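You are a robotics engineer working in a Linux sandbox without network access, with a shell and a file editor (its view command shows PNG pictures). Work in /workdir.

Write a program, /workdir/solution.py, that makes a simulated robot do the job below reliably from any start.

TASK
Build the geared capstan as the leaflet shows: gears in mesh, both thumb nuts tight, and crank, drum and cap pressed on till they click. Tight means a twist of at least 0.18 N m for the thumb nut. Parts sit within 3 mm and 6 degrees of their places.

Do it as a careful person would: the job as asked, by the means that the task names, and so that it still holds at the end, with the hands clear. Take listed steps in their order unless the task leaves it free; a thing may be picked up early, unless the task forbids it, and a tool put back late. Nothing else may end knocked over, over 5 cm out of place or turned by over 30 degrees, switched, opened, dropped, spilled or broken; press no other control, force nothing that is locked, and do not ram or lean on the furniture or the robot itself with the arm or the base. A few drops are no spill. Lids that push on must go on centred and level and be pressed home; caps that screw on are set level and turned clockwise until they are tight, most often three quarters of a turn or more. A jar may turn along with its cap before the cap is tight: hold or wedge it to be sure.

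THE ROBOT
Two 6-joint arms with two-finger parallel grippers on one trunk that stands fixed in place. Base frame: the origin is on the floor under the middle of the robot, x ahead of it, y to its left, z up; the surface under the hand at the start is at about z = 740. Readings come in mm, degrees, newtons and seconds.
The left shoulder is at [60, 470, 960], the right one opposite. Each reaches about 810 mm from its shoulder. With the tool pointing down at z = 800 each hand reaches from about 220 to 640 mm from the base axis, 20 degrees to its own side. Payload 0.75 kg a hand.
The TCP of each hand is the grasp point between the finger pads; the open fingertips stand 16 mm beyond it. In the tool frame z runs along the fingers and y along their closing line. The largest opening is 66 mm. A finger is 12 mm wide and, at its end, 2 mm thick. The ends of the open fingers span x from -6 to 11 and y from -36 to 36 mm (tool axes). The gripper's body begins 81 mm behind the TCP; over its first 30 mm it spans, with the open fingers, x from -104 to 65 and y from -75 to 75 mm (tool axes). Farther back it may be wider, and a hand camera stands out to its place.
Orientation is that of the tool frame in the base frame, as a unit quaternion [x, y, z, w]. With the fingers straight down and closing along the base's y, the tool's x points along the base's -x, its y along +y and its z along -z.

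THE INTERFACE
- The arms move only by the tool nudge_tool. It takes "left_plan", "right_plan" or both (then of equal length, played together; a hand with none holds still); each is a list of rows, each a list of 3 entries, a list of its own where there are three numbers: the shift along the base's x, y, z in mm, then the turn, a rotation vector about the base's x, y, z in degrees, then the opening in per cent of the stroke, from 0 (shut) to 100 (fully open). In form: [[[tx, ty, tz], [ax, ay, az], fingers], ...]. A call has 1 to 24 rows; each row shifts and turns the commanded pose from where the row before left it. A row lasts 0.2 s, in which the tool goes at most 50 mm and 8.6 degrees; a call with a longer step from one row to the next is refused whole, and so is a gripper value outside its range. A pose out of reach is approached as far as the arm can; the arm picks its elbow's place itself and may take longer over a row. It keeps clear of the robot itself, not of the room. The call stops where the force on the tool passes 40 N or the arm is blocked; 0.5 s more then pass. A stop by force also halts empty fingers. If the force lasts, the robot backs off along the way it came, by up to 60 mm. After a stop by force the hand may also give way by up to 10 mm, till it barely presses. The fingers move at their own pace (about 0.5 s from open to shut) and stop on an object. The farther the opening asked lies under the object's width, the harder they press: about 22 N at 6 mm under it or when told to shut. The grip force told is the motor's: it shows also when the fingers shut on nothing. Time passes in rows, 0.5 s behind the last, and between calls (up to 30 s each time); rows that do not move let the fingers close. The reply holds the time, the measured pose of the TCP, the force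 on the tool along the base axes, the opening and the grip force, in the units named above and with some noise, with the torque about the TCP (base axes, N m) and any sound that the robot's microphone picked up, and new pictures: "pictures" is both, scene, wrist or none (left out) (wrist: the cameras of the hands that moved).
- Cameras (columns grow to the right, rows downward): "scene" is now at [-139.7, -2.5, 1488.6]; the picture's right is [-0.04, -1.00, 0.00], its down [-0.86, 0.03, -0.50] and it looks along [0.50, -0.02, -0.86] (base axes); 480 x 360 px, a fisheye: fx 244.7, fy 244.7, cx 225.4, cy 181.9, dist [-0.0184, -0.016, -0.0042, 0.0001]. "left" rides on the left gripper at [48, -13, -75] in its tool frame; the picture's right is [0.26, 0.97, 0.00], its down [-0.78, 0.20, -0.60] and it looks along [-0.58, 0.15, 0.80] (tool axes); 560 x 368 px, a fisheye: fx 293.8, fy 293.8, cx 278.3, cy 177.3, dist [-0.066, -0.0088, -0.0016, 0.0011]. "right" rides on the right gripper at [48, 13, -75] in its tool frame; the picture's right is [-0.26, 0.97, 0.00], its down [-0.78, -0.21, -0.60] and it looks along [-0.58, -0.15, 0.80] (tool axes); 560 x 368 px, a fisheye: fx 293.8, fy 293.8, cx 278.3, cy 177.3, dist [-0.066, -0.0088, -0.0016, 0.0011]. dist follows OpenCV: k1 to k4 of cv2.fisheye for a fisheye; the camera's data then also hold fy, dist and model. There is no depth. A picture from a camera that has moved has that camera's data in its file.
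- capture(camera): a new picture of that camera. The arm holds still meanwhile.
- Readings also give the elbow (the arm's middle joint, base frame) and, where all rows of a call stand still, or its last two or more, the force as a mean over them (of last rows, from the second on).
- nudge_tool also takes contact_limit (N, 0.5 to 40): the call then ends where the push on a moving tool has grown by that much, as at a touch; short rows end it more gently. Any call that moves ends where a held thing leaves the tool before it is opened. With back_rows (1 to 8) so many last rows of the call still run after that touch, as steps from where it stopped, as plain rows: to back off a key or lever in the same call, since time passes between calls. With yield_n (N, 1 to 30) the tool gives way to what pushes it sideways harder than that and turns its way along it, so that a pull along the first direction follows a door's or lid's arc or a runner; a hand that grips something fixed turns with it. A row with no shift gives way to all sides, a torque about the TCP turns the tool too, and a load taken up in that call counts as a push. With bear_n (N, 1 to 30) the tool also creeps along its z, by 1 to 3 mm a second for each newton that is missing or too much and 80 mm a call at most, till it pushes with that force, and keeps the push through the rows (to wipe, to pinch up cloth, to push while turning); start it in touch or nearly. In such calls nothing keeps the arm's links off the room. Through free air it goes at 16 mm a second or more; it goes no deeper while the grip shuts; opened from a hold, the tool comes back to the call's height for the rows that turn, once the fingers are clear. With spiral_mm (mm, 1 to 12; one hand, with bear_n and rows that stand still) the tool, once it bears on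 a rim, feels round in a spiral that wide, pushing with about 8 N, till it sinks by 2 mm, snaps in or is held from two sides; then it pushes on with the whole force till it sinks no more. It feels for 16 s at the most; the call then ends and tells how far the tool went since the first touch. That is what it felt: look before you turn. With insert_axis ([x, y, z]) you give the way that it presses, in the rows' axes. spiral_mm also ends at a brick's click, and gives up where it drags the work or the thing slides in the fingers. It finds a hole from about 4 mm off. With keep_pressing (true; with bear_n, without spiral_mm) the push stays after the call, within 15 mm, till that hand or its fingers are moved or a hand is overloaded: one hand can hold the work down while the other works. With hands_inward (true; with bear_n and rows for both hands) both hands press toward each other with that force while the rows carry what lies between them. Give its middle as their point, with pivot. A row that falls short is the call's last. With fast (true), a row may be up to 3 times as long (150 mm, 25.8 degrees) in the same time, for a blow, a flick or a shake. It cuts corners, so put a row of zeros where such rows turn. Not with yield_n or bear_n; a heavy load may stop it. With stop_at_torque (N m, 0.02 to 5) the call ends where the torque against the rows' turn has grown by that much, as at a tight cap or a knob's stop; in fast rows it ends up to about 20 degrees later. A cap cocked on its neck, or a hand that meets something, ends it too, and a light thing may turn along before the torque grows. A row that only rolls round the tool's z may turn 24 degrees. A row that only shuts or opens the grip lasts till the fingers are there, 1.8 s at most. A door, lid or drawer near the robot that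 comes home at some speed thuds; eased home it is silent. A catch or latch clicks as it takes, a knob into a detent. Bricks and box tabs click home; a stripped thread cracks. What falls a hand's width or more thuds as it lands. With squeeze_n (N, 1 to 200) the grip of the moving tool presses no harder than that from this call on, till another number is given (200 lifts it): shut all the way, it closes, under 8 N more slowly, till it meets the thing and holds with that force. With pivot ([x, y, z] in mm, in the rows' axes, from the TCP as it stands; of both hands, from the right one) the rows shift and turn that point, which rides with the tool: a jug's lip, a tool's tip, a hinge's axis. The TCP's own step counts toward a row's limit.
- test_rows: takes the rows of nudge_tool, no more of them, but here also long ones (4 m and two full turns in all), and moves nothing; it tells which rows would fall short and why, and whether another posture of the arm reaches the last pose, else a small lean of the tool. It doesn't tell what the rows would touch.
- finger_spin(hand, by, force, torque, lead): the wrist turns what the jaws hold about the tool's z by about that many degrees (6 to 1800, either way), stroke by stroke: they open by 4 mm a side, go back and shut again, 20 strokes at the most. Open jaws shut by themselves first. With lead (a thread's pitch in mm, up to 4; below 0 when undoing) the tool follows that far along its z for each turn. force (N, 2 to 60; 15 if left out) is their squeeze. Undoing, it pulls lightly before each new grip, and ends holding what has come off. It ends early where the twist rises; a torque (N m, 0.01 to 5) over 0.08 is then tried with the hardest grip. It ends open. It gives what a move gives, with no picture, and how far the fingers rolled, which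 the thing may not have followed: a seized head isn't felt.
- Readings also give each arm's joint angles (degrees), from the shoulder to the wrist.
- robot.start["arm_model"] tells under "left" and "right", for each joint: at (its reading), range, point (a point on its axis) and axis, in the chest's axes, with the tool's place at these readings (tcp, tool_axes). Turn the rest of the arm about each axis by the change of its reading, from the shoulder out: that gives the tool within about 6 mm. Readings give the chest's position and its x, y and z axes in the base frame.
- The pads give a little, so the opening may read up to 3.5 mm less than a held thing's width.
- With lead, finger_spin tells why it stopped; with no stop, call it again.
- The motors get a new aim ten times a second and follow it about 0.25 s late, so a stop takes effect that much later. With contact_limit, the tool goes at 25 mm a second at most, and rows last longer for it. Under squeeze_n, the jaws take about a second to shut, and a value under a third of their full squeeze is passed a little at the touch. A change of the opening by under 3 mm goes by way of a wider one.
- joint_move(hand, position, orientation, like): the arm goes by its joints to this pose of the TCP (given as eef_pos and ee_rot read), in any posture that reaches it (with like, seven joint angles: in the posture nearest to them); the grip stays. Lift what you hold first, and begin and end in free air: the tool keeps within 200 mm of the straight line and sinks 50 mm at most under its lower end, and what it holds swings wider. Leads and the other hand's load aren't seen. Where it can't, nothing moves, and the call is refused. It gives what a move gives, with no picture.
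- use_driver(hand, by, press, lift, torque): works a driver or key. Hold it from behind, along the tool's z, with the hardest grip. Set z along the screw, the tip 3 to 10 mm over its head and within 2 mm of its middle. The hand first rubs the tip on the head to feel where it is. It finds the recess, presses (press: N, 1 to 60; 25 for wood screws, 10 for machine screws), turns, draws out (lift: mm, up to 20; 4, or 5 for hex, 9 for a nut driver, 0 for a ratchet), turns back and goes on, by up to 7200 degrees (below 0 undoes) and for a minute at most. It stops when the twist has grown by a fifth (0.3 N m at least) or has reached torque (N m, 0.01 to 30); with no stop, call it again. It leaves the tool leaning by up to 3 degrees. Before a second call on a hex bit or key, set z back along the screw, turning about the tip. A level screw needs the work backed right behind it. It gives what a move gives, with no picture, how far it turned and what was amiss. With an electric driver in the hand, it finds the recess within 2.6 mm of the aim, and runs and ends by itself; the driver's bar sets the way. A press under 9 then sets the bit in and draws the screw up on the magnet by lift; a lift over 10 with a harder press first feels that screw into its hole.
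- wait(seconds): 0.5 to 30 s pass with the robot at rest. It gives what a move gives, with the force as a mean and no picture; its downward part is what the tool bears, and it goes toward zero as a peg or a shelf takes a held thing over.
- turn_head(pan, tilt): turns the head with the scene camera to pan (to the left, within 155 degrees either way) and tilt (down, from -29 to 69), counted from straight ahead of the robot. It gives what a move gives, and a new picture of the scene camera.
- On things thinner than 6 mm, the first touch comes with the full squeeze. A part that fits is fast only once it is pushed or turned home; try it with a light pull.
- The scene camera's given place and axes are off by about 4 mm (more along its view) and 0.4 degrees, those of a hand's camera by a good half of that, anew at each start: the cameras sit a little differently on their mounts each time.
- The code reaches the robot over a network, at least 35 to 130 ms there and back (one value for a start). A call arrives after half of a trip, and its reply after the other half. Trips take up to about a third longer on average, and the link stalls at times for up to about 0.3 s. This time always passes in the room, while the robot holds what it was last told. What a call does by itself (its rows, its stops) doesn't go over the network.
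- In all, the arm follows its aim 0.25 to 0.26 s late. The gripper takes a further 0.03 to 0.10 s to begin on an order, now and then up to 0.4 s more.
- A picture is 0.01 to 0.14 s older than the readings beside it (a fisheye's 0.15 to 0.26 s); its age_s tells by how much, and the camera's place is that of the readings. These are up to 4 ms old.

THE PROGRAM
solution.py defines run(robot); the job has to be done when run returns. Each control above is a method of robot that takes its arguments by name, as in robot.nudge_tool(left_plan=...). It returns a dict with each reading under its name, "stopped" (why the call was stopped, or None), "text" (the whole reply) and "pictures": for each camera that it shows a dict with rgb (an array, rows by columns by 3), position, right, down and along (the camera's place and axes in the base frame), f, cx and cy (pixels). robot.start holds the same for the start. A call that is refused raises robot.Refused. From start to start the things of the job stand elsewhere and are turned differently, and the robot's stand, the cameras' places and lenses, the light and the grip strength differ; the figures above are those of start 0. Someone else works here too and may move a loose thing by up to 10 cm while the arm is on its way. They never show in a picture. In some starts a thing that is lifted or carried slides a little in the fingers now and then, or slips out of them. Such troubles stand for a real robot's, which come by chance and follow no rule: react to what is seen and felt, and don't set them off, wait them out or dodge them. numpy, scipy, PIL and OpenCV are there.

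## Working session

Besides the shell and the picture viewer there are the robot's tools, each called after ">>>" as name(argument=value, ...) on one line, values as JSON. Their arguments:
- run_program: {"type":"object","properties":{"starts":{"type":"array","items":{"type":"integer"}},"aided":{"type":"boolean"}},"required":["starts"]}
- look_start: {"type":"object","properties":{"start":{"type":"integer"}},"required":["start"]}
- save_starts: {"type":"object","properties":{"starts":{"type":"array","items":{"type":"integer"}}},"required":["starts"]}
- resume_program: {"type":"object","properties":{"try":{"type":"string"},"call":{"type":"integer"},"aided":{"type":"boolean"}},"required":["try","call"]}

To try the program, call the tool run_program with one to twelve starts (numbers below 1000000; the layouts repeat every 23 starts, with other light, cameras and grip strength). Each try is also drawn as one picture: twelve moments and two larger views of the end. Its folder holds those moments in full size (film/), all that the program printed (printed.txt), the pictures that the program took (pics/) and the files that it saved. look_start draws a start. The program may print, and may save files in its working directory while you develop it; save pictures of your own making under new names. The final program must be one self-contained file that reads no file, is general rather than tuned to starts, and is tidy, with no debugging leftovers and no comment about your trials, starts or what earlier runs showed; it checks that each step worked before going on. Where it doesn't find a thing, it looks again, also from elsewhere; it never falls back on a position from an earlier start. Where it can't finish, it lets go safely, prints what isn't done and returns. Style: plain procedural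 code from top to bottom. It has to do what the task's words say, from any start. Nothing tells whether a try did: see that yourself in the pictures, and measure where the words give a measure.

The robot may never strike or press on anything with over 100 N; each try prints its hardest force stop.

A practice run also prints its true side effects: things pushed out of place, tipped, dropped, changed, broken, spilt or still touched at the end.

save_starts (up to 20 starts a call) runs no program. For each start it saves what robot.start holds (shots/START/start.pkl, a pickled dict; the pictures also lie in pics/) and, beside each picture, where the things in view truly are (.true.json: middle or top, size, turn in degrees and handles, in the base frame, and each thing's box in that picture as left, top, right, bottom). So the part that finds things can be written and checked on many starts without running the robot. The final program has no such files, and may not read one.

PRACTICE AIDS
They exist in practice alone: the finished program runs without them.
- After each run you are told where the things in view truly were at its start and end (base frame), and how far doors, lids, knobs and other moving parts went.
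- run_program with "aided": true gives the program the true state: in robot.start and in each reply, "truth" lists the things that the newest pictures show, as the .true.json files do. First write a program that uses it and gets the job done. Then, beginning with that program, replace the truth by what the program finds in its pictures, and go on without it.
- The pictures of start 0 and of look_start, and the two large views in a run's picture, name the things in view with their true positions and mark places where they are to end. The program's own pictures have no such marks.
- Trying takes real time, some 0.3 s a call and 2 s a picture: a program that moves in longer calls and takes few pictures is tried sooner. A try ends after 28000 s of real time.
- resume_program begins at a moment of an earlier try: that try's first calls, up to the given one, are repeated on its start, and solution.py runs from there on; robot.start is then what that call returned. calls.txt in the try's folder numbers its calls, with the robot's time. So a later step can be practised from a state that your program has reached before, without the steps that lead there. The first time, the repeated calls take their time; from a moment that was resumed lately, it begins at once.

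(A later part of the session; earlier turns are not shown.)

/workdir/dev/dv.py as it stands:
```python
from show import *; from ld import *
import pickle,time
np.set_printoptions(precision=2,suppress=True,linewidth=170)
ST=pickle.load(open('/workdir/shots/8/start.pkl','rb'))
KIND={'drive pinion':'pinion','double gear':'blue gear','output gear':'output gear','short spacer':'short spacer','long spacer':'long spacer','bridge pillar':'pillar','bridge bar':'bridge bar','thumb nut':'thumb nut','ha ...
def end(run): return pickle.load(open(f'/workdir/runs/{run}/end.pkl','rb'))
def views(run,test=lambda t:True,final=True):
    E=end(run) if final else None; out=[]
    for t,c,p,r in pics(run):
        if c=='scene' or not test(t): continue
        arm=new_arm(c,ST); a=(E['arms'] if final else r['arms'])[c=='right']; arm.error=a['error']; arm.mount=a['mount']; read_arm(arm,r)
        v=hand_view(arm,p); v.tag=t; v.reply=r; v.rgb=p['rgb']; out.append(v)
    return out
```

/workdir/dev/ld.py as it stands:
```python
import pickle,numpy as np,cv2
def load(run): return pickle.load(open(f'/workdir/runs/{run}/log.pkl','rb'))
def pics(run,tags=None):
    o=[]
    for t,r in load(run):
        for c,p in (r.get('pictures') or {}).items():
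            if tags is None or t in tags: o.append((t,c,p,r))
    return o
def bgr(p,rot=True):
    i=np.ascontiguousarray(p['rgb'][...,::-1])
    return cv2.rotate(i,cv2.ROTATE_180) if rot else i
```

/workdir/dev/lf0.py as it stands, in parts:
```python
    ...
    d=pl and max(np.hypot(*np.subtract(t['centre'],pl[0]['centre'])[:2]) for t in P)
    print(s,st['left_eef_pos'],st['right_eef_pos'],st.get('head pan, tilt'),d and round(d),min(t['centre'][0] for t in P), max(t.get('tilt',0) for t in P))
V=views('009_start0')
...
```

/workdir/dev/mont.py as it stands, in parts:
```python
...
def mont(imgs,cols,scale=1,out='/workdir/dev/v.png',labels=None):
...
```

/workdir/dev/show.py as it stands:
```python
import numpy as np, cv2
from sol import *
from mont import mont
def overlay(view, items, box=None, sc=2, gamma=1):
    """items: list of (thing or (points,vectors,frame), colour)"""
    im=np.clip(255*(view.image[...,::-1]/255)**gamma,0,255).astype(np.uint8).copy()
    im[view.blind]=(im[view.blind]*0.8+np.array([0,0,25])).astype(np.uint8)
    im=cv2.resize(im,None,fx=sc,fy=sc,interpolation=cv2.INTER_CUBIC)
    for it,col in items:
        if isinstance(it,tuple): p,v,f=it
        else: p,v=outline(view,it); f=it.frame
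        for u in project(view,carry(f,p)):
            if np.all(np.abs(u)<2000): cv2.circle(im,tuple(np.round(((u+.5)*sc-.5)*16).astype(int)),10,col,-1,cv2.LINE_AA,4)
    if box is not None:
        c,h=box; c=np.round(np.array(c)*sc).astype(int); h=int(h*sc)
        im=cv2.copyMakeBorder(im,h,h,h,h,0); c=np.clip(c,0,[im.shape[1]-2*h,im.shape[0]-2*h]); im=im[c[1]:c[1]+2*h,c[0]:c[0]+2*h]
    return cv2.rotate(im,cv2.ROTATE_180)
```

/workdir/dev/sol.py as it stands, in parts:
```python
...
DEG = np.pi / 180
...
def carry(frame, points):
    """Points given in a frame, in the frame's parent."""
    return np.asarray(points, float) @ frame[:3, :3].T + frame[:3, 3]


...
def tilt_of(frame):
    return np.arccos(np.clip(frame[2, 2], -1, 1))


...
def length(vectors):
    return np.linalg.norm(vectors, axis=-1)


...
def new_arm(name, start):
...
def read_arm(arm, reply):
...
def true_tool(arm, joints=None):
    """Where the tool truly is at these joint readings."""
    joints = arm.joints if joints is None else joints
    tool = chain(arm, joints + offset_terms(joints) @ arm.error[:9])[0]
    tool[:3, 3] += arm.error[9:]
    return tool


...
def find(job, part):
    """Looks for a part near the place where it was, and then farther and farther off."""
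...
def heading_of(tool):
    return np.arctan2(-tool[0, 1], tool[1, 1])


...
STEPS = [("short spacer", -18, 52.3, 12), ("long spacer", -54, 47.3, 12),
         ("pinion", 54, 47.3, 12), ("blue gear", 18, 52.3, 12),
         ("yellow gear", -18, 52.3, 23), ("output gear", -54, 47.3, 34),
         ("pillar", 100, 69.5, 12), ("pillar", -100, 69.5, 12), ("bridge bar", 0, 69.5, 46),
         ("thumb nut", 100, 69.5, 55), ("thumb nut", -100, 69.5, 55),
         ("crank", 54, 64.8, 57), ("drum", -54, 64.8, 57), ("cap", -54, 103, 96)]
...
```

```bash
cd /workdir/dev; cat > tr.py <<'E'
from dv import *
run, a, b = sys.argv[1], int(sys.argv[2]), int(sys.argv[3]); names = sys.argv[4:]
arm = new_arm('left', ST); arms = [arm, new_arm('right', ST)]
for t, r in load(run):
    if a <= r['n'] <= b and 'clock' in r:
        k = int('right_plan' in r['arguments']); arm = arms[k]; s = arm.name
        arm.error = r['arms'][k]['error']; read_arm(arm, r); T = true_tool(arm)
        th = [(x['name'][:8], [int(v) for v in x['centre']], int(x['yaw']), int(x['tilt'])) for x in r.get('truth') or [] if any(n in x['name'] for n in names) and length(x['centre'][:2] - T[:2, 3]) < 220]
        ar = {k[0] if k.endswith('plan') else k[:4]: (len(v) if k.endswith('plan') else v) for k, v in r['arguments'].items()}
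        print(r['n'], ' '.join(f'{k}{v}' for k, v in ar.items()), 'tips', carry(T, [2.5, 0, 16]).round(1), 'hd %.0f tl %.1f' % (heading_of(T) / DEG, 180 - tilt_of(T) / DEG), 'w', r[s + '_width'], 'F', np.round(r[s + '_wrist_force']).astype(int), *th, (r['stopped'] or '')[:30])
E
sed -i '1i import sys' tr.py; python3 tr.py 026_start126 192 232 double bedplate | cut -c1-260
```

```text
192 l1 pictwrist tips [475.6 155.7 806.6] hd -105 tl 0.6 w 38.7 F [ 0  0 -6] ('double g', [478, 151, 762], -23, 0) ('double g', [613, 25, 750], 27, 0) ('capstan ', [474, 133, 775], -105, 0) 
193 l17 tips [616.1  27.  798.2] hd -25 tl 39.9 w 46.8 F [ 3 -2  4] ('double g', [478, 151, 762], -23, 0) ('double g', [613, 25, 750], 27, 0) ('capstan ', [474, 133, 775], -105, 0) 
194 l1 pictwrist tips [616.1  26.9 798. ] hd -25 tl 39.9 w 46.8 F [ 2 -1  2] ('double g', [478, 151, 762], -23, 0) ('double g', [613, 25, 750], 27, 0) ('capstan ', [474, 133, 775], -105, 0) 
195 l1 tips [614.4  27.4 774.8] hd -25 tl 40.0 w 46.8 F [ 4 -2  3] ('double g', [478, 151, 762], -23, 0) ('double g', [613, 25, 750], 27, 0) ('capstan ', [474, 133, 775], -105, 0) 
196 l3 tips [614.6  28.  755.6] hd -25 tl 40.3 w 46.8 F [-9  9  5] ('double g', [478, 151, 762], -23, 0) ('double g', [613, 25, 750], 27, 0) ('capstan ', [474, 133, 775], -105, 0) 
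197 l1 tips [615.2  27.  755.8] hd -25 tl 40.4 w 46.8 F [-9  6  4] ('double g', [478, 151, 762], -23, 0) ('double g', [613, 25, 750], 27, 0) ('capstan ', [474, 133, 775], -105, 0) 
198 l1 tips [614.3  30.3 752.5] hd -25 tl 39.5 w 46.8 F [-12  13   4] ('double g', [478, 151, 762], -23, 0) ('double g', [613, 25, 751], 27, 0) ('capstan ', [474, 133, 775], -105, 0) 
199 l1 tips [613.4  27.6 752.4] hd -25 tl 39.5 w 46.8 F [-11  12   4] ('double g', [478, 151, 762], -23, 0) ('double g', [613, 25, 750], 27, 0) ('capstan ', [474, 133, 775], -105, 0) 
200 l1 tips [614.1  27.  752.9] hd -25 tl 39.8 w 46.8 F [ 14 -14  -8] ('double g', [478, 151, 762], -23, 0) ('double g', [613, 25, 750], 27, 0) ('capstan ', [474, 133, 775], -105, 0) 
201 l1 pictwrist tips [614.7  26.6 754.4] hd -25 tl 40.1 w 46.8 F [ 16 -16  -7] ('double g', [478, 151, 762], -23, 0) ('double g', [613, 25, 750], 27, 0) ('capstan ', [474, 133, 775], -105, 0) 
202 l2 tips [615.1  26.9 754.6] hd -25 tl 40.1 w 25.7 F [ 13 -13   0] ('double g', [478, 151, 762], -23, 0) ('double g', [613, 25, 751], 27, 0) ('capstan ', [474, 133, 775], -105, 0) 
203 l4 tips [614.2  28.5 782. ] hd -25 tl 39.7 w 25.7 F [ 15 -15  -6] ('double g', [478, 151, 762], -23, 0) ('double g', [612, 26, 778], 27, 0) ('capstan ', [474, 133, 775], -105, 0) 
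204 l17 tips [567.3 311.3 800.1] hd -15 tl 39.9 w 25.7 F [ 1 -2  3] ('double g', [478, 151, 762], -23, 0) ('double g', [567, 308, 798], 37, 1) ('capstan ', [474, 133, 775], -105, 0) 
205 l1 pictwrist tips [566.1 310.  798.7] hd -16 tl 39.5 w 25.7 F [ 1 -2  3] ('double g', [478, 151, 762], -23, 0) ('double g', [567, 308, 797], 37, 1) ('capstan ', [474, 133, 775], -105, 0) 
206 l6 tips [567.  308.7 782.8] hd -15 tl 38.4 w 25.7 F [-8  4  4] ('double g', [478, 151, 762], -23, 0) ('double g', [567, 306, 781], 37, 2) ('capstan ', [474, 133, 775], -105, 0) 
207 l2 tips [574.  321.3 754.7] hd -16 tl 38.7 w 25.7 F [-8  1  6] ('double g', [478, 151, 762], -23, 0) ('double g', [575, 319, 752], 37, 1) ('capstan ', [474, 133, 775], -105, 0) 
208 l1 tips [571.3 319.7 755.3] hd -16 tl 38.0 w 25.7 F [ 7 -3 -8] ('double g', [478, 151, 762], -23, 0) ('double g', [571, 318, 753], 37, 2) ('capstan ', [474, 133, 775], -105, 0) 
209 l2 tips [570.7 320.1 755.8] hd -16 tl 38.1 w 38.7 F [ 6 -2 -6] ('double g', [478, 151, 762], -23, 0) ('double g', [570, 319, 750], 37, 0) ('capstan ', [474, 133, 775], -105, 0) 
210 l4 tips [570.5 320.3 759.2] hd -16 tl 38.2 w 38.7 F [ 7 -3 -8] ('double g', [478, 151, 762], -23, 0) ('double g', [570, 319, 750], 37, 0) ('capstan ', [474, 133, 775], -105, 0) 
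211 l17 tips [576.5 340.8 809. ] hd 9 tl 9.6 w 46.8 F [-13   4   1] ('double g', [478, 151, 762], -23, 0) ('double g', [570, 319, 750], 37, 0) 
212 l1 pictwrist tips [576.6 340.7 809.1] hd 9 tl 9.6 w 46.8 F [-12   4   1] ('double g', [478, 151, 762], -23, 0) ('double g', [570, 319, 750], 37, 0) 
213 l8 tips [564.3 333.7 845.7] hd 24 tl 7.0 w 46.8 F [-13   5  -1] ('double g', [478, 151, 762], -23, 0) ('double g', [570, 319, 750], 37, 0) 
214 l1 pictwrist tips [564.3 333.7 845.7] hd 24 tl 7.0 w 46.8 F [-12   5   1] ('double g', [478, 151, 762], -23, 0) ('double g', [570, 319, 750], 37, 0) 
215 l4 tips [566.3 331.2 822. ] hd 17 tl 7.3 w 46.8 F [ 2 -1  3] ('double g', [478, 151, 762], -23, 0) ('double g', [570, 319, 750], 37, 0) ('capstan ', [474, 133, 775], -105, 0) 
216 l8 tips [557.6 330.6 779.1] hd 15 tl 5.4 w 46.8 F [-10   4   1] ('double g', [478, 151, 762], -23, 0) ('double g', [570, 319, 750], 37, 0) ('capstan ', [474, 133, 775], -105, 0) 
217 l1 tips [557.1 330.6 770.8] hd 15 tl 5.4 w 46.8 F [-12   4   2] ('double g', [478, 151, 762], -23, 0) ('double g', [570, 319, 750], 37, 0) ('capstan ', [474, 133, 775], -105, 0) 
218 l1 tips [557.5 330.3 763.7] hd 15 tl 5.3 w 46.8 F [-9  2  3] ('double g', [478, 151, 762], -23, 0) ('double g', [570, 319, 750], 37, 0) ('capstan ', [474, 133, 775], -105, 0) 
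219 l1 tips [557.2 330.1 763. ] hd 15 tl 5.3 w 46.8 F [-10   3   2] ('double g', [478, 151, 762], -23, 0) ('double g', [570, 319, 750], 37, 0) ('capstan ', [474, 133, 775], -105, 0) 
220 l1 tips [556.6 330.5 761.3] hd 15 tl 5.2 w 46.8 F [-12   4   3] ('double g', [478, 151, 762], -23, 0) ('double g', [570, 319, 750], 37, 0) ('capstan ', [474, 133, 775], -105, 0) 
221 l1 pictwrist tips [556.7 330.4 761.3] hd 15 tl 5.2 w 46.8 F [-9  3  2] ('double g', [478, 151, 762], -23, 0) ('double g', [570, 319, 750], 37, 0) ('capstan ', [474, 133, 775], -105, 0) 
222 l2 tips [557.8 329.8 758.6] hd 15 tl 5.2 w 46.8 F [-12   5   2] ('double g', [478, 151, 762], -23, 0) ('double g', [570, 319, 750], 37, 0) ('capstan ', [474, 133, 775], -105, 0) 
223 l1 tips [557.9 329.6 758.2] hd 15 tl 5.2 w 46.8 F [-9  3  3] ('double g', [478, 151, 762], -23, 0) ('double g', [570, 319, 750], 37, 0) ('capstan ', [474, 133, 775], -105, 0) 
224 l1 tips [557.2 329.7 757.3] hd 15 tl 5.1 w 46.8 F [-13   4   3] ('double g', [478, 151, 762], -23, 0) ('double g', [570, 319, 750], 37, 0) ('capstan ', [474, 133, 775], -105, 0) 
225 l1 tips [557.5 328.8 756.8] hd 14 tl 5.1 w 46.8 F [-8  3  2] ('double g', [478, 151, 762], -23, 0) ('double g', [570, 319, 750], 37, 0) ('capstan ', [474, 133, 775], -105, 0) 
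226 l1 tips [557.6 328.8 756.8] hd 14 tl 5.1 w 46.8 F [-9  3  3] ('double g', [478, 151, 762], -23, 0) ('double g', [570, 319, 750], 37, 0) ('capstan ', [474, 133, 775], -105, 0) 
227 l1 pictwrist tips [557.6 328.7 756.8] hd 14 tl 5.1 w 46.8 F [-8  3  3] ('double g', [478, 151, 762], -23, 0) ('double g', [570, 319, 750], 37, 0) ('capstan ', [474, 133, 775], -105, 0) 
228 l2 tips [559.5 326.9 758.8] hd 14 tl 5.4 w 0.0 F [-6  2  4] ('double g', [478, 151, 762], -23, 0) ('double g', [569, 328, 750], 37, 0) ('capstan ', [474, 133, 775], -105, 0) 
229 l2 tips [559.6 327.2 759. ] hd 14 tl 5.5 w 44.9 F [-1  0  0] ('double g', [478, 151, 762], -23, 0) ('double g', [569, 328, 750], 37, 0) ('capstan ', [474, 133, 775], -105, 0) 
230 l8 tips [558.4 330.2 816.9] hd 15 tl 6.8 w 44.9 F [-1  1 -6] ('double g', [478, 151, 762], -23, 0) ('double g', [569, 328, 750], 37, 0) ('capstan ', [474, 133, 775], -105, 0) 
231 l20 tips [500.2 231.3 861.3] hd -28 tl 5.8 w 44.9 F [12 -5 -1] ('double g', [478, 151, 762], -23, 0) ('double g', [569, 328, 750], 37, 0) ('capstan ', [474, 133, 775], -105, 0) 
232 l1 pictwrist tips [500.1 231.3 861.3] hd -28 tl 5.8 w 44.9 F [11 -7 -2] ('double g', [478, 151, 762], -23, 0) ('double g', [569, 328, 750], 37, 0) ('capstan ', [474, 133, 775], -105, 0) 
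```

```bash
cd /workdir/dev; cat > pv.py <<'E'
import sys
from ld import *; from mont import mont
run = sys.argv[1]; ns = [int(a) for a in sys.argv[2:]]
P = [(r['n'], bgr(p, c != 'scene')) for t, c, p, r in pics(run) if r['n'] in ns]
mont([p for n, p in P], 3 if len(P) != 4 else 2, 1, labels=[n for n, p in P])
E
python3 pv.py 026_start126 194 205 212 214 221 227
```

```text
(no output)
```

View /workdir/dev/v.png

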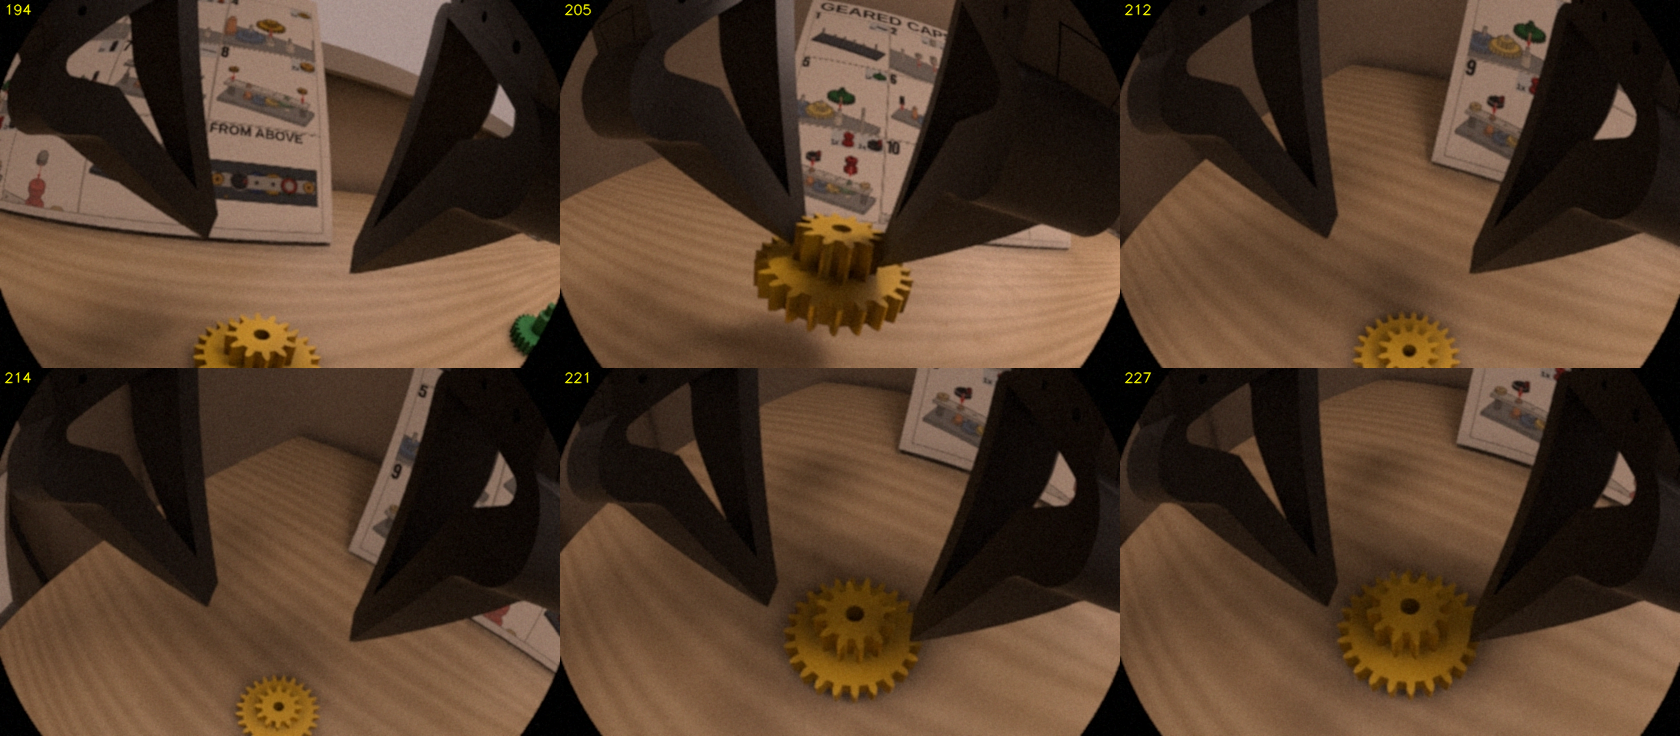

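```bash
cd /workdir/dev; cat > q.py <<'E'
from dv import *
arm = new_arm('left', ST)
for t, r in load('026_start126'):
    if 202 <= r['n'] <= 216:
        arm.error = r['arms'][0]['error']; read_arm(arm, r)
        print(r['n'], r['clock'], r['left_joint angles'], (arm.joints / DEG).round(1), 'lag', (r['arms'][0]['lag'] / DEG).round(1), [l[:150] for l in r['text'].split('\n') if not l.startswith(('left_', 'right_', 'chest', 'head', 'clock', 'truth'))])
print(arm.error[:9] / DEG, arm.error[9:])
for k in ('at', 'range'): print(ST['arm_model']['left'][k])
E
python3 q.py | cut -c1-330
```

```text
202 369.8 [41.8, 65.1, 0.0, 45.9, -18.9, 30.2, 31.0] [-41.8  76.3  34.8  18.9  30.1 -31.1] lag [ 0.3 -1.   0.6 -0.1 -0.4  0.3] ["left joints allow a turn about the tool's z of: [200.0, -140.0]"]
203 371.2 [41.7, 61.9, 0.0, 46.6, -17.4, 33.1, 29.2] [-41.7  73.   35.6  17.4  32.8 -29.3] lag [ 0.3 -1.   0.6 -0.1 -0.4  0.3] ["left joints allow a turn about the tool's z of: [200.0, -140.0]"]
204 375.5 [17.8, 28.7, 0.0, 109.8, -21.4, 0.7, 25.8] [-17.8  39.9  98.6  30.3   0.7 -34.7] lag [ 0.3 -0.9  0.4 -0.1  0.2  0.3] ["left hand out of reach, approached as far as the arm can: row 17 (row 17: the arm can't take that pose from this posture; short by 20.0 mm and 3.0 deg", "left joints allow a turn about the tool's z of:
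205 376.3 [17.8, 28.7, 0.0, 109.8, -21.6, 0.6, 25.9] [-17.7  40.   98.5   9.    0.6 -13.4] lag [  0.3   1.6   0.2 -21.9  -1.5  22.1] ["left joints allow a turn about the tool's z of: [350.0, -340.0]"]
206 377.8 [18.0, 31.2, 0.0, 108.6, -18.7, 0.7, 23.7] [-18.   42.4  97.4  20.5   0.5 -25.5] lag [  0.3   1.6   0.2 -21.9  -1.5  22.1] ["left hand out of reach, approached as far as the arm can: row 3 (row 3: the arm can't take that pose from this posture; short by 8.0 mm and 3.0 degree", "left joints allow a turn about the tool's
207 379.5 [16.7, 35.8, 0.0, 107.7, 33.0, -3.8, -30.6] [-16.7  47.   96.6 -32.5  -4.   30. ] lag [ -0.3   2.4  -1.3 -15.8  -1.9  15.8] ["left joints allow a turn about the tool's z of: [150.0, -220.0]"]
208 380.3 [16.9, 35.4, 0.0, 107.8, 44.3, -3.0, -41.6] [-16.9  46.6  96.6 -42.5  -3.1  39.7] lag [-0.8  2.6 -1.6  2.6 -1.6 -4.1] ["left joints allow a turn about the tool's z of: [140.0, -240.0]"]
209 381.5 [16.9, 35.2, 0.0, 108.1, 43.3, -3.2, -41.0] [-16.9  46.5  96.9 -42.5  -3.3  40.1] lag [ -0.2   1.   -0.5  10.2  -1.2 -10. ] ["left joints allow a turn about the tool's z of: [140.0, -240.0]"]
210 382.3 [16.9, 34.8, 0.0, 108.2, 49.1, -3.1, -46.6] [-16.9  45.9  97.  -49.5  -3.2  46.9] lag [ -0.2   1.   -0.5  10.2  -1.2 -10. ] ["left hand out of reach, approached as far as the arm can: row 1 (row 1: the arm can't take that pose from this posture; short by 14.0 mm and 2.0 degre", "left joints allow a turn about the tool'
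211 385.7 [16.1, 38.7, 0.0, 77.3, 175.3, -54.7, -152.0] [-16.1  49.9  66.1   4.7  54.6 -28. ] lag [ -0.1  -2.4  -0.3  18.9   2.2 -18.6] ['left hand out of reach, approached as far as the arm can: row 13 (row 13: joint 4 at its end (1 is at the shoulder); short by 2.0 mm and 5.0 degrees)', "left joints allow a turn about the tool
212 386.5 [16.1, 38.7, 0.0, 77.3, 175.3, -54.7, -152.0] [-16.1  49.9  66.    4.7  54.6 -28. ] lag [ 0.3  2.8 -2.5 -2.   3.2 -1.2] ["left joints allow a turn about the tool's z of: [20.0, -320.0]"]
213 388.6 [17.3, 36.5, 0.0, 73.4, 175.3, -64.8, -136.1] [-17.3  47.7  62.3   4.8  64.6 -43.9] lag [ 0.3  2.8 -2.5 -2.   3.2 -1.2] ['left hand out of reach, approached as far as the arm can: row 6 (row 6: joint 4 at its end (1 is at the shoulder); short by 3.0 mm and 5.0 degrees)', "left joints allow a turn about the tool's z of:
214 389.4 [17.3, 36.5, 0.0, 73.4, 175.3, -64.8, -136.1] [-17.3  47.7  62.3   4.8  64.6 -44.1] lag [ 0.7  2.6  0.3 -2.  -0.7 -0.8] ["left joints allow a turn about the tool's z of: [40.0, -310.0]"]
215 390.8 [17.5, 38.4, 0.0, 74.9, 175.2, -60.7, -142.8] [-17.5  49.6  63.7   4.8  60.6 -37.3] lag [ 0.7  2.6  0.3 -2.  -0.7 -0.8] ['left hand out of reach, approached as far as the arm can: row 3 (row 3: joint 4 at its end (1 is at the shoulder); short by 7.0 mm and 3.0 degrees)', "left joints allow a turn about the tool's z of:
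216 392.8 [17.7, 42.7, 0.0, 75.8, 175.6, -58.4, -143.9] [-17.7  53.9  64.5   4.4  58.4 -36.1] lag [ 0.8  2.6 -0.8 -2.  -0.3  2.4] ['left hand out of reach, approached as far as the arm can: row 7 (row 7: joint 4 at its end (1 is at the shoulder); short by 9.0 mm and 3.0 degrees)', "left joints allow a turn about the tool's z of:
[-0.05 -0.58  0.35  1.51  1.36  0.38  0.42 -0.1   0.01] [ 1.4   0.39 -3.86]
[51.32, 13.69, 0.0, 76.56, 0.07, 91.06, 51.05]
[[-175.0, 175.0], [-104.0, 70.0], [0.0, 0.0], [2.0, 178.0], [-175.0, 175.0], [-105.0, 126.0], [-175.0, 175.0]]
```

```bash
cd /workdir/dev; cat > q.py <<'E'
from dv import *
import glob, os
for d in sorted(glob.glob('/workdir/runs/02[2346]_*')):
    run = os.path.basename(d); L = [(t, r) for t, r in load(run) if 'clock' in r]
    out = []
    for s in ('left', 'right'):
        J = np.array([r[s + '_joint angles'] for t, r in L]); k = J[:, 5].argmin()
        out.append(f"{s} j5min {J[k,5]:.0f}@{L[k][1]['n']} {L[k][0]} j4 {J[:,4].min():.0f}..{J[:,4].max():.0f}")
    short = [(r['n'], l[l.find('(row'):][:90]) for t, r in L for l in r['text'].split('\n') if 'out of reach' in l]
    print(run, *out, len(short), short[:3])
E
python3 q.py | cut -c1-400; grep -n -B12 -A6 SETBACK ../runs/026_start26/notes.txt | cut -c1-200 | grep -v "plate " | head -70
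```

```text
022_start23 left j5min 27@8 cal j4 -15..16 right j5min 42@23 cal j4 -18..15 0 []
022_start24 left j5min 30@8 cal j4 -15..16 right j5min 40@23 cal j4 -20..13 0 []
022_start25 left j5min 29@8 cal j4 -15..16 right j5min 41@23 cal j4 -19..15 0 []
022_start26 left j5min 27@8 cal j4 -17..14 right j5min 43@23 cal j4 -16..15 0 []
022_start27 left j5min 29@9 cal j4 -16..15 right j5min 42@23 cal j4 -17..16 0 []
022_start28 left j5min 24@8 cal j4 -12..19 right j5min 46@23 cal j4 -25..19 0 []
022_start29 left j5min 25@8 cal j4 -15..16 right j5min 38@31 cal j4 -29..18 0 []
022_start30 left j5min 24@8 cal j4 -18..16 right j5min 42@32 cal j4 -26..16 0 []
022_start31 left j5min 27@9 cal j4 -13..18 right j5min 41@23 cal j4 -17..16 0 []
022_start32 left j5min 27@8 cal j4 -14..17 right j5min 43@23 cal j4 -18..15 0 []
022_start33 left j5min 27@8 cal j4 -20..10 right j5min 40@24 cal j4 -18..13 0 []
022_start34 left j5min 28@8 cal j4 -13..16 right j5min 49@23 cal j4 -20..16 0 []
023_start24 left j5min 30@8 ready j4 -16..16 right j5min 33@335 thumb nut j4 -20..13 0 []
023_start26 left j5min 27@8 ready j4 -17..14 right j5min 44@23 ready j4 -17..15 0 []
023_start29 left j5min -15@679 crank j4 -59..29 right j5min -14@764 cap j4 -32..18 0 []
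023_start34 left j5min 2@202 yellow gear j4 -139..16 right j5min 43@242 output gear j4 -20..16 1 [(201, "(row 17: the arm can't take that pose from this posture; short by 16.0 mm and 3.0 degrees)")]
024_start24 left j5min 28@668 drum j4 -4..6 right j5min 33@337 thumb nut j4 -12..2 0 []
026_start121 left j5min -22@660 crank j4 -58..16 right j5min 12@375 thumb nut j4 -29..55 0 []
026_start126 left j5min -105@398 yellow gear j4 -22..176 right j5min 48@23 ready j4 -20..17 142 [(204, "(row 17: the arm can't take that pose from this posture; short by 20.0 mm and 3.0 degrees)"), (206, "(row 3: the arm can't take that pose from this posture; short by 8.0 mm and 3.0 degrees)"), (210, "(row 1: the arm can't take that pose from this posture; short by 14.0 mm and 2.0 degrees)")]
026_start136 left j5min 29@8 ready j4 -17..13 right j5min 25@200 yellow gear j4 -14..53 0 []
026_start26 left j5min 27@8 ready j4 -17..14 right j5min 39@781 drum j4 -16..15 0 []
107-[198] width 25.8
108-[202] held yellow gear 0.66 [ 0.06 -0.04 -0.34 -0.01 -0.22 -4.26]
110-[208] seek t 378.8 [ -0.29 -18.33  49.54] F [-0.3, -0.4, 3.2] M [0.09, -0.03, 0.08] w 25.7  []
111-[209] slide t 379.8 [ -0.46 -18.29  37.75] F [2.4, -1.5, 3.5] M [0.13, -0.01, -0.13] w 25.7  []
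112-[210] slide t 380.8 [ -0.48 -18.44  25.97] F [1.9, -1.7, 3.3] M [0.09, 0.05, -0.09] w 25.7  []
113-[211] slide t 381.8 [ -0.15 -18.48  22.76] F [0.7, 0.1, 8.4] M [0.07, 0.19, 0.17] w 25.7  []
115-[215] on pin yellow gear 0.64 718.87 [0.01 0.24 0.34]
116-[215] ===== output gear 386.5
117-[215] checkpoint
118-[219] hover output gear 0.0 0.0 [-11.15 -14.1    0.03]
119:[219] SETBACK the output gear is not where it was
121-[223] views 178 [('left', array([399.,  -8., 928.])), ('left', array([448.,  44., 928.])), ('left', array([314., -79., 928.])), ('left', array([480., 117., 915.])), ('left', array([520.,  69., 939
122-[233] is cap 0.83 [414.3  -84.66]
123-[233] is crank 0.69 [ 555.96 -216.05]
124-[233] is output gear 0.61 [ 461.26 -154.8 ]
125-[236] hover output gear 0.77 0.74 [5.1  3.25 1.17]
--
179-[342] slide t 596.2 [-0.8   0.24 56.32] F [0.6, 0.8, 2.4] M [-0.03, 0.1, -0.1] w 29.4  []
180-[343] slide t 597.2 [-0.27  0.38 53.33] F [2.7, -3.2, 12.2] M [0.15, 0.21, -0.06] w 29.4  []
181-[344] slide t 598.2 [-0.26  0.28 53.33] F [-2.0, 2.9, 13.7] M [0.12, 0.22, -0.07] w 29.4  []
182-[345] slide t 600.9 [-0.54  1.01 50.52] F [3.1, -2.6, 2.1] M [0.06, -0.05, 0.29] w 29.4  []
183-[346] slide t 601.9 [-0.51  0.8  45.33] F [0.0, -0.1, 3.5] M [0.23, -0.02, 0.28] w 29.4  []
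185-[350] on pin bridge bar 1.0 729.13 [-0.5   0.31 -0.66]
186-[350] ===== thumb nut 607.0
187-[350] checkpoint
188-[352] hover thumb nut 0.73 0.47 [-2.36  0.97 -0.43]
189-[355] at grasp thumb nut 0.75 0.41 [-0.16 -0.11 -0.86] [ 0.31  0.96 -0.63  0.09 -0.17  0.23]
190-[356] width 24.7
191:[357] SETBACK the thumb nut has slipped out of the fingers
193-[362] views 120 [('left', array([198., 293., 911.])), ('left', array([281., 300., 911.])), ('left', array([243.,  35., 911.]))]
194-[368] is thumb nut 0.52 [248.59 155.52]
195-[370] hover thumb nut 0.69 0.4 [ 0.01 -0.8  -0.36]
196-[374] at grasp thumb nut 0.66 0.34 [-0.75 -0.56 -1.6 ] [-0.66  0.05 -0.63  0.16  0.16 -0.35]
197-[375] width 24.8
198-[378] held thumb nut 0.8 [-0.99  0.36  1.22 -0.33  0.6   1.52]
201-[381] seek t 664.3 [ -3.02 102.39  64.96] F [-4.7, 1.7, 1.3] M [-0.1, -0.03, 0.12] w 24.8  []
202-[382] nut down t 666.9 [ -1.38 103.09  60.96] F [0.2, 2.4, 9.8] M [0.02, 0.19, 0.09] w 24.7  []
203-[383] stroke 58.69 58.69 [0.03, 0.1, 0.17] [11.5, -5.3, -3.6] 24.7 [  5.01 102.98  65.95]  [(17.0, 812.0)]
205:[388] SETBACK the fingers have missed the thumb nut
208-[394] on pin thumb nut 0.14 223.89 [-0.38 -0.27 -1.18]
209-[394] on pin thumb nut 0.14 223.89 [-0.38 -0.27 -1.18]
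210-[394] views 128 [('left', array([365., 338., 911.])), ('left', array([300., 256., 911.])), ('left', array([301., 145., 911.])), ('left', array([426., 280., 911.]))]
211-[402] is thumb nut 0.46 [474.49 249.31]
```

```bash
cd /workdir/dev; python3 tr.py 026_start26 354 392 thumb | cut -c1-220; python3 pv.py 026_start26 355 374 378 385 394 390; grep -n "!!" ../runs/026_start26/notes.txt
```

```text
354 l3 tips [250.  148.2 742.1] hd -170 tl 0.3 w 46.4 F [3 0 2] ('thumb nu', [255, 147, 747], 4, 0) 
355 l1 pictwrist tips [249.6 148.2 741.9] hd -170 tl 0.2 w 46.4 F [ 1 -2  2] ('thumb nu', [255, 147, 747], 4, 0) 
356 l2 tips [249.1 148.  741.6] hd -170 tl 0.1 w 24.7 F [ 1 -1  4] ('thumb nu', [255, 147, 747], 4, 1) 
357 l4 tips [248.5 148.  771.2] hd -170 tl 0.3 w 0.0 F [ 0  2 -6] ('thumb nu', [256, 155, 748], -1, 14) 
358 l2 tips [249.5 146.6 772.9] hd -170 tl 0.2 w 45.1 F [ 1 -1 -5] ('thumb nu', [254, 154, 747], 6, 0) 
359 l8 tips [247.6 149.3 832.4] hd -170 tl 0.3 w 45.1 F [ 0  1 -6] ('thumb nu', [254, 154, 747], 6, 0) 
360 l24 tips [404.1 151.2 873.1] hd -73 tl 0.5 w 45.1 F [-8  6 -1] ('thumb nu', [254, 154, 747], 6, 0) 
361 l2 tips [410.3 153.3 874.8] hd -68 tl 0.5 w 45.1 F [-9  8  0] ('thumb nu', [254, 154, 747], 6, 0) 
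362 l1 pictwrist tips [410.5 153.3 874.8] hd -68 tl 0.4 w 45.1 F [-8  8  0] ('thumb nu', [254, 154, 747], 6, 0) 
363 l11 tips [279.1 302.9 892.4] hd -104 tl 0.2 w 66.0 F [ 6 -5  0] ('thumb nu', [254, 154, 747], 6, 0) 
364 l1 pictwrist tips [279.  302.9 892.3] hd -104 tl 0.2 w 66.0 F [ 5 -6  0] ('thumb nu', [254, 154, 747], 6, 0) 
365 l9 tips [199.3 295.7 896.3] hd -68 tl 0.2 w 66.0 F [ 5 -4 -1] ('thumb nu', [254, 154, 747], 6, 0) 
366 l1 pictwrist tips [199.2 295.8 896.2] hd -68 tl 0.2 w 66.0 F [ 6 -6  0] ('thumb nu', [254, 154, 747], 6, 0) 
367 l13 tips [239.9  36.6 899.3] hd -34 tl 0.1 w 66.0 F [-4 11  0] ('thumb nu', [320, -110, 747], -163, 0) ('thumb nu', [254, 154, 747], 6, 0) 
368 l1 pictwrist tips [239.9  36.4 899.4] hd -34 tl 0.1 w 66.0 F [-4 11 -1] ('thumb nu', [320, -110, 747], -163, 0) ('thumb nu', [254, 154, 747], 6, 0) 
369 l23 tips [250.6 154.9 783.9] hd -170 tl 0.5 w 46.1 F [ 0 -2  3] ('thumb nu', [254, 154, 747], 6, 0) 
370 l1 pictwrist tips [250.9 155.7 783.2] hd -170 tl 0.5 w 46.1 F [-1 -1  3] ('thumb nu', [254, 154, 747], 6, 0) 
371 l1 tips [250.  154.6 763. ] hd -170 tl 0.2 w 46.1 F [ 2 -2  3] ('thumb nu', [254, 154, 747], 6, 0) 
372 l3 tips [246.1 153.7 742.2] hd -169 tl 0.2 w 46.1 F [ 1 -1  4] ('thumb nu', [254, 154, 747], 6, 0) 
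373 l1 tips [247.8 154.8 741.8] hd -170 tl 0.2 w 46.1 F [ 0 -4 -2] ('thumb nu', [254, 154, 747], 6, 0) 
374 l1 pictwrist tips [247.9 154.8 741.9] hd -170 tl 0.2 w 46.1 F [ 0 -3 -5] ('thumb nu', [254, 154, 747], 6, 0) 
375 l2 tips [247.9 154.7 742. ] hd -170 tl 0.2 w 24.8 F [ 0 -3  0] ('thumb nu', [254, 154, 747], 6, 0) 
376 l4 tips [249.  154.4 771.1] hd -170 tl 0.5 w 24.8 F [ 0 -1 -6] ('thumb nu', [255, 154, 776], 6, 0) 
377 l20 tips [446.6 246.  833.6] hd -97 tl 0.4 w 24.8 F [-9  5  1] ('thumb nu', [451, 250, 839], 79, 0) 
378 l1 pictwrist tips [446.8 245.9 833.7] hd -97 tl 0.4 w 24.8 F [-9  5  0] ('thumb nu', [451, 250, 839], 79, 0) 
379 l6 tips [442.9 224.1 818.5] hd -97 tl 1.3 w 24.8 F [-7  6  2] ('thumb nu', [448, 228, 824], 79, 1) 
380 l1 tips [441.3 225.5 815.7] hd -97 tl 1.2 w 24.8 F [ 2 -2  3] ('thumb nu', [446, 229, 821], 79, 1) 
381 l2 tips [439.6 227.9 809.9] hd -97 tl 1.6 w 24.8 F [-5  2  1] ('thumb nu', [444, 232, 815], 80, 1) 
382 l10 tips [441.3 228.3 805.9] hd -97 tl 1.1 w 24.7 F [ 0  2 10] ('thumb nu', [446, 232, 812], 77, 9) 
383 l8 stop0.17 tips [447.7 226.3 806.1] hd -157 tl 0.7 w 24.7 F [12 -5 -4] ('thumb nu', [453, 230, 812], 17, 8) 
384 l2 tips [448.3 226.1 806.1] hd -157 tl 0.9 w 49.6 F [ 1 -1  0] ('thumb nu', [479, 253, 747], -166, 0) 
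385 l9 fastTrue tips [443.8 224.2 806.7] hd 58 tl 0.7 w 49.6 F [ 8 -6 -4] ('thumb nu', [479, 253, 747], -166, 0) 
386 l1 pictwrist tips [443.9 224.2 807.2] hd 59 tl 0.7 w 49.6 F [11 -6 -4] ('thumb nu', [479, 253, 747], -166, 0) 
387 l1 tips [441.8 220.5 806.7] hd 59 tl 0.8 w 49.6 F [-8  5  1] ('thumb nu', [479, 253, 747], -166, 0) 
388 l2 tips [442.  219.9 806.8] hd 58 tl 0.9 w 5.1 F [-8  6  2] ('thumb nu', [479, 253, 747], -166, 0) 
389 l2 tips [443.1 219.4 806.9] hd 58 tl 1.1 w 45.1 F [-2  2  1] ('thumb nu', [479, 253, 747], -166, 0) 
390 l8 tips [442.7 219.4 865.5] hd 58 tl 0.9 w 45.1 F [ 0 -1 -5] ('thumb nu', [479, 253, 747], -166, 0) 
391 l19 tips [410.8 150.9 875.8] hd -69 tl 0.3 w 45.1 F [-8  8 -2] ('thumb nu', [479, 253, 747], -166, 0) 
392 l1 pictwrist tips [410.8 150.7 875.8] hd -69 tl 0.3 w 45.1 F [-8  8 -1] ('thumb nu', [479, 253, 747], -166, 0) 
```

View /workdir/dev/v.png

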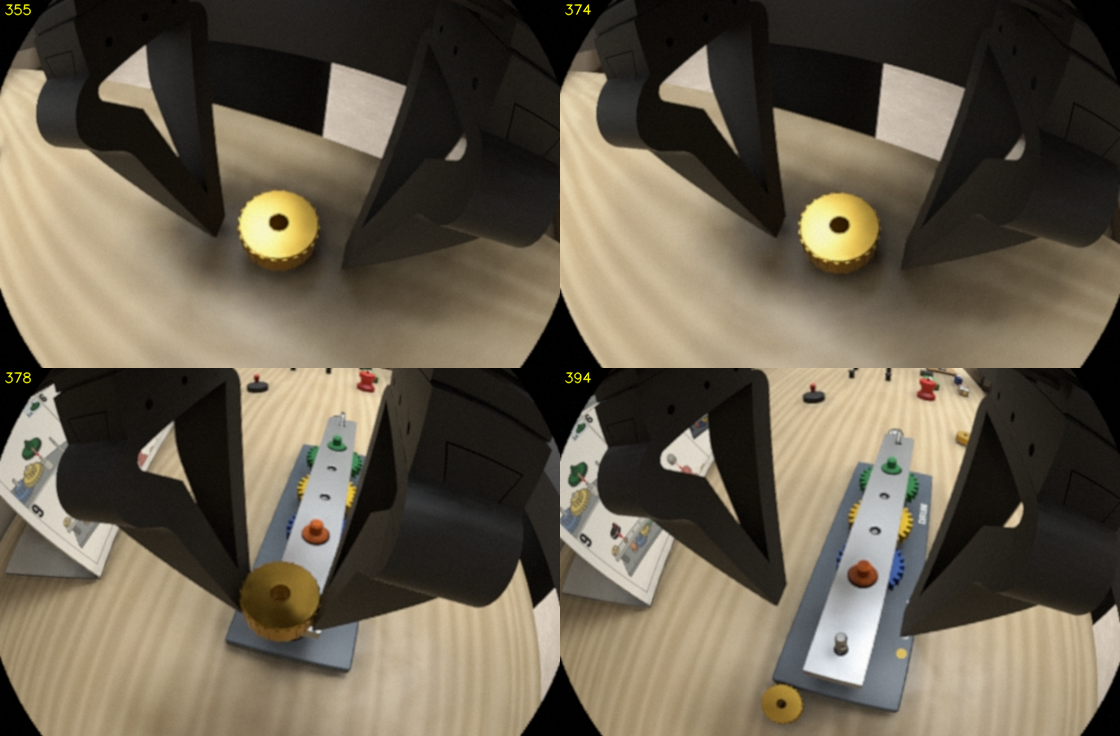

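```bash
cd /workdir/dev; cat > sk.py <<'E'
from dv import *
import re, sys, glob, os
H = {'short spacer': 11, 'long spacer': 22, 'pinion': 52.8, 'blue gear': 20.5, 'yellow gear': 20.5, 'output gear': 30.8, 'pillar': 34, 'bridge bar': 9, 'thumb nut': 14, 'crank': 29, 'drum': 46, 'cap': 15.6}
TIP = {s[0]: s[2] for s in STEPS}
for pat in sys.argv[1:]:
  for d in sorted(glob.glob('/workdir/runs/' + pat)):
    run = os.path.basename(d); L = {r['n']: (t, r) for t, r in load(run)}; out = []; prev = 0
    for line in open(d + '/notes.txt'):
        m = re.match(r'\[(\d+)\] seek t \S+ \[([^\]]*)\]', line)
        if m:
            n = int(m[1]); foot = np.array(m[2].split(), float); t, r = L[n]
            ys = np.array([-100, -54, -18, 0, 18, 54, 100]); foot[1] -= ys[np.abs(ys - foot[1]).argmin()]
            c = [x for x in r.get('truth') or [] if KIND.get(x['name']) == t.replace('yellow', 'blue')]
            c = min(c, key=lambda x: length(x['centre'] - np.array(r['left_eef_pos']))) if c else None
            dz = foot[2] - (c['centre'][2] - H[t] / 2 - 740) if c is not None else np.nan
            out.append(('' if n - prev < 2 else '| ' + t[:6] + ' ') + '(%.1f %.1f %.0f e%.0f)' % (*foot[:2], foot[2] - TIP[t], dz)); prev = n
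    print(run, ' '.join(out))
E
python3 sk.py '026_*' '024_*' | cut -c1-900
```

```text
026_start121 | short  (-2.1 1.5 1 e1) (-0.5 0.3 -7 e1) | long s (-0.4 -0.8 -3 e-0) | pinion (-0.5 0.1 -4 e0) | blue g (-0.8 0.5 -0 e0) (-0.7 0.6 -7 e1) | yellow (-0.0 0.2 -4 e1) | output (-0.4 0.5 -4 e0) | pillar (-0.7 0.4 -4 e1) | pillar (-0.4 0.1 -6 e-0) | bridge (-1.1 0.6 -4 e-0) | thumb  (0.3 0.2 -2 e-2) (-0.8 -0.6 -7 e-1) | thumb  (-0.9 0.9 -2 e-2) (-1.6 -1.1 -5 e-2) | crank (-0.5 0.3 -5 e0) | drum (-1.2 1.7 -4 e1) | cap (-1.7 0.7 -5 e-1)
026_start126 | short  (-0.8 -0.1 -3 e1) | long s (-0.2 1.3 -4 e1) | pinion (-0.5 -0.6 -4 e0) | blue g (-0.3 -0.4 -1 e-0) (-0.0 0.0 -7 e1) | yellow (27.2 6.8 56 e-0) (23.4 -2.0 56 e-0) (22.4 -2.4 56 e-0) (21.5 -2.1 57 e0) (21.3 -2.1 57 e0) (21.9 -2.1 60 e0) (22.5 -1.7 62 e1) (23.6 -3.2 65 e0) (23.7 -3.0 65 e-0) (23.9 -3.1 66 e0) (25.0 -0.7 66 e0) (26.6 0.2 64 e-0) | yellow (21.2 4.7 45 e-1) (17.3 -3.4 45 e-1) (16.8 -4.2 45 e-1) (16.3 -4.1 45 e-0) (15.9 -4.5 47 e0) (17.4 -4.9 49 e-0) (18.0 -5.0 51 e-1) (18.1 -5.1 51 e-0) (18.2 -5.8 53 e-1) (18.4 -5.9 53 e-1) (18.3 -5.5 54 e0) (18.6 -5.5 54 e0) | yellow (10.1 22.4 40 e-0) (7.1 12.4 40 e0) (5.9 5.5 42 e-0) (11.0 -1.5 53 e1) (14.3 -8.0 62 e0) (18.7 -11.4 71 e0) (20.7 -12.9 77 e1) (22.8 -14.8 82 e1) (24.0 -14.9 86 e1) (26.1 -15.1 90 e1) (26.3 -15.0 92 e-0) (27.8 -15.6 93 e0)
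026_start136 | short  (-0.3 -0.4 -4 e1) | long s (-0.5 0.4 -1 e0) (-1.1 0.2 -7 e-0) | pinion (-0.1 -0.2 -4 e0) | blue g (-0.0 0.3 -4 e0) | yellow (0.1 0.6 -3 e1) | output (-0.1 0.5 -4 e1) | pillar (-0.4 0.6 -3 e0) | pillar (-0.5 0.9 -1 e-0) (-1.6 0.4 -11 e-0) | bridge (-0.7 0.3 -2 e-1) (-0.8 0.2 -6 e-1) | thumb  (-1.9 1.0 -1 e-2) (-1.7 0.9 -1 e-2) (-2.4 1.1 -1 e-2) (-1.8 0.8 -1 e-2) (-1.7 1.7 -2 e-2) (-1.1 1.9 -2 e-2) (-0.5 -0.6 -5 e-2) | thumb  (-1.7 1.4 -2 e-2) (-0.3 -0.2 -3 e-3) | crank (-1.3 0.6 -4 e1) | drum (-0.9 0.4 -6 e0) | cap (-1.6 1.3 -6 e-1)
026_start26 | short  (-0.7 0.3 -2 e-1) (-0.4 -0.0 -6 e-1) | long s (-0.8 0.5 0 e0) (-1.1 0.3 -8 e1) | pinion (0.1 -0.3 -3 e-1) | blue g (-0.1 -0.3 -2 e0) (-0.7 -0.3 -6 e-0) | yellow (-0.3 -0.3 -3 e-0) | output (0.4 0.6 -5 e0) | pillar (-0.7 0.3 -3 e-0) | pillar (-2.0 0.1 -1 e-1) (-0.1 0.3 -10 e-1) | bridge (-0.6 0.5 -3 e-0) | thumb  (-3.0 2.4 -5 e-3) | thumb  (-0.8 1.3 -2 e-2) (-1.3 1.2 -2 e-2) (-0.6 -0.5 -7 e-2) | thumb  (-1.9 0.7 -2 e-3) (-1.4 1.0 -3 e-3) | crank (-1.0 1.1 -4 e0) | drum (-0.7 2.3 -5 e-1) | cap (-1.8 1.2 -6 e-0)
024_start24 | thumb  (-0.2 -0.1 -3 e-2) | thumb  (-0.8 1.0 -2 e-2) (-0.4 -0.6 -4 e-2) | crank (-0.5 -0.2 -5 e1) | drum (-0.4 0.9 -5 e1) | cap (-0.7 0.5 -4 e-1)
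```

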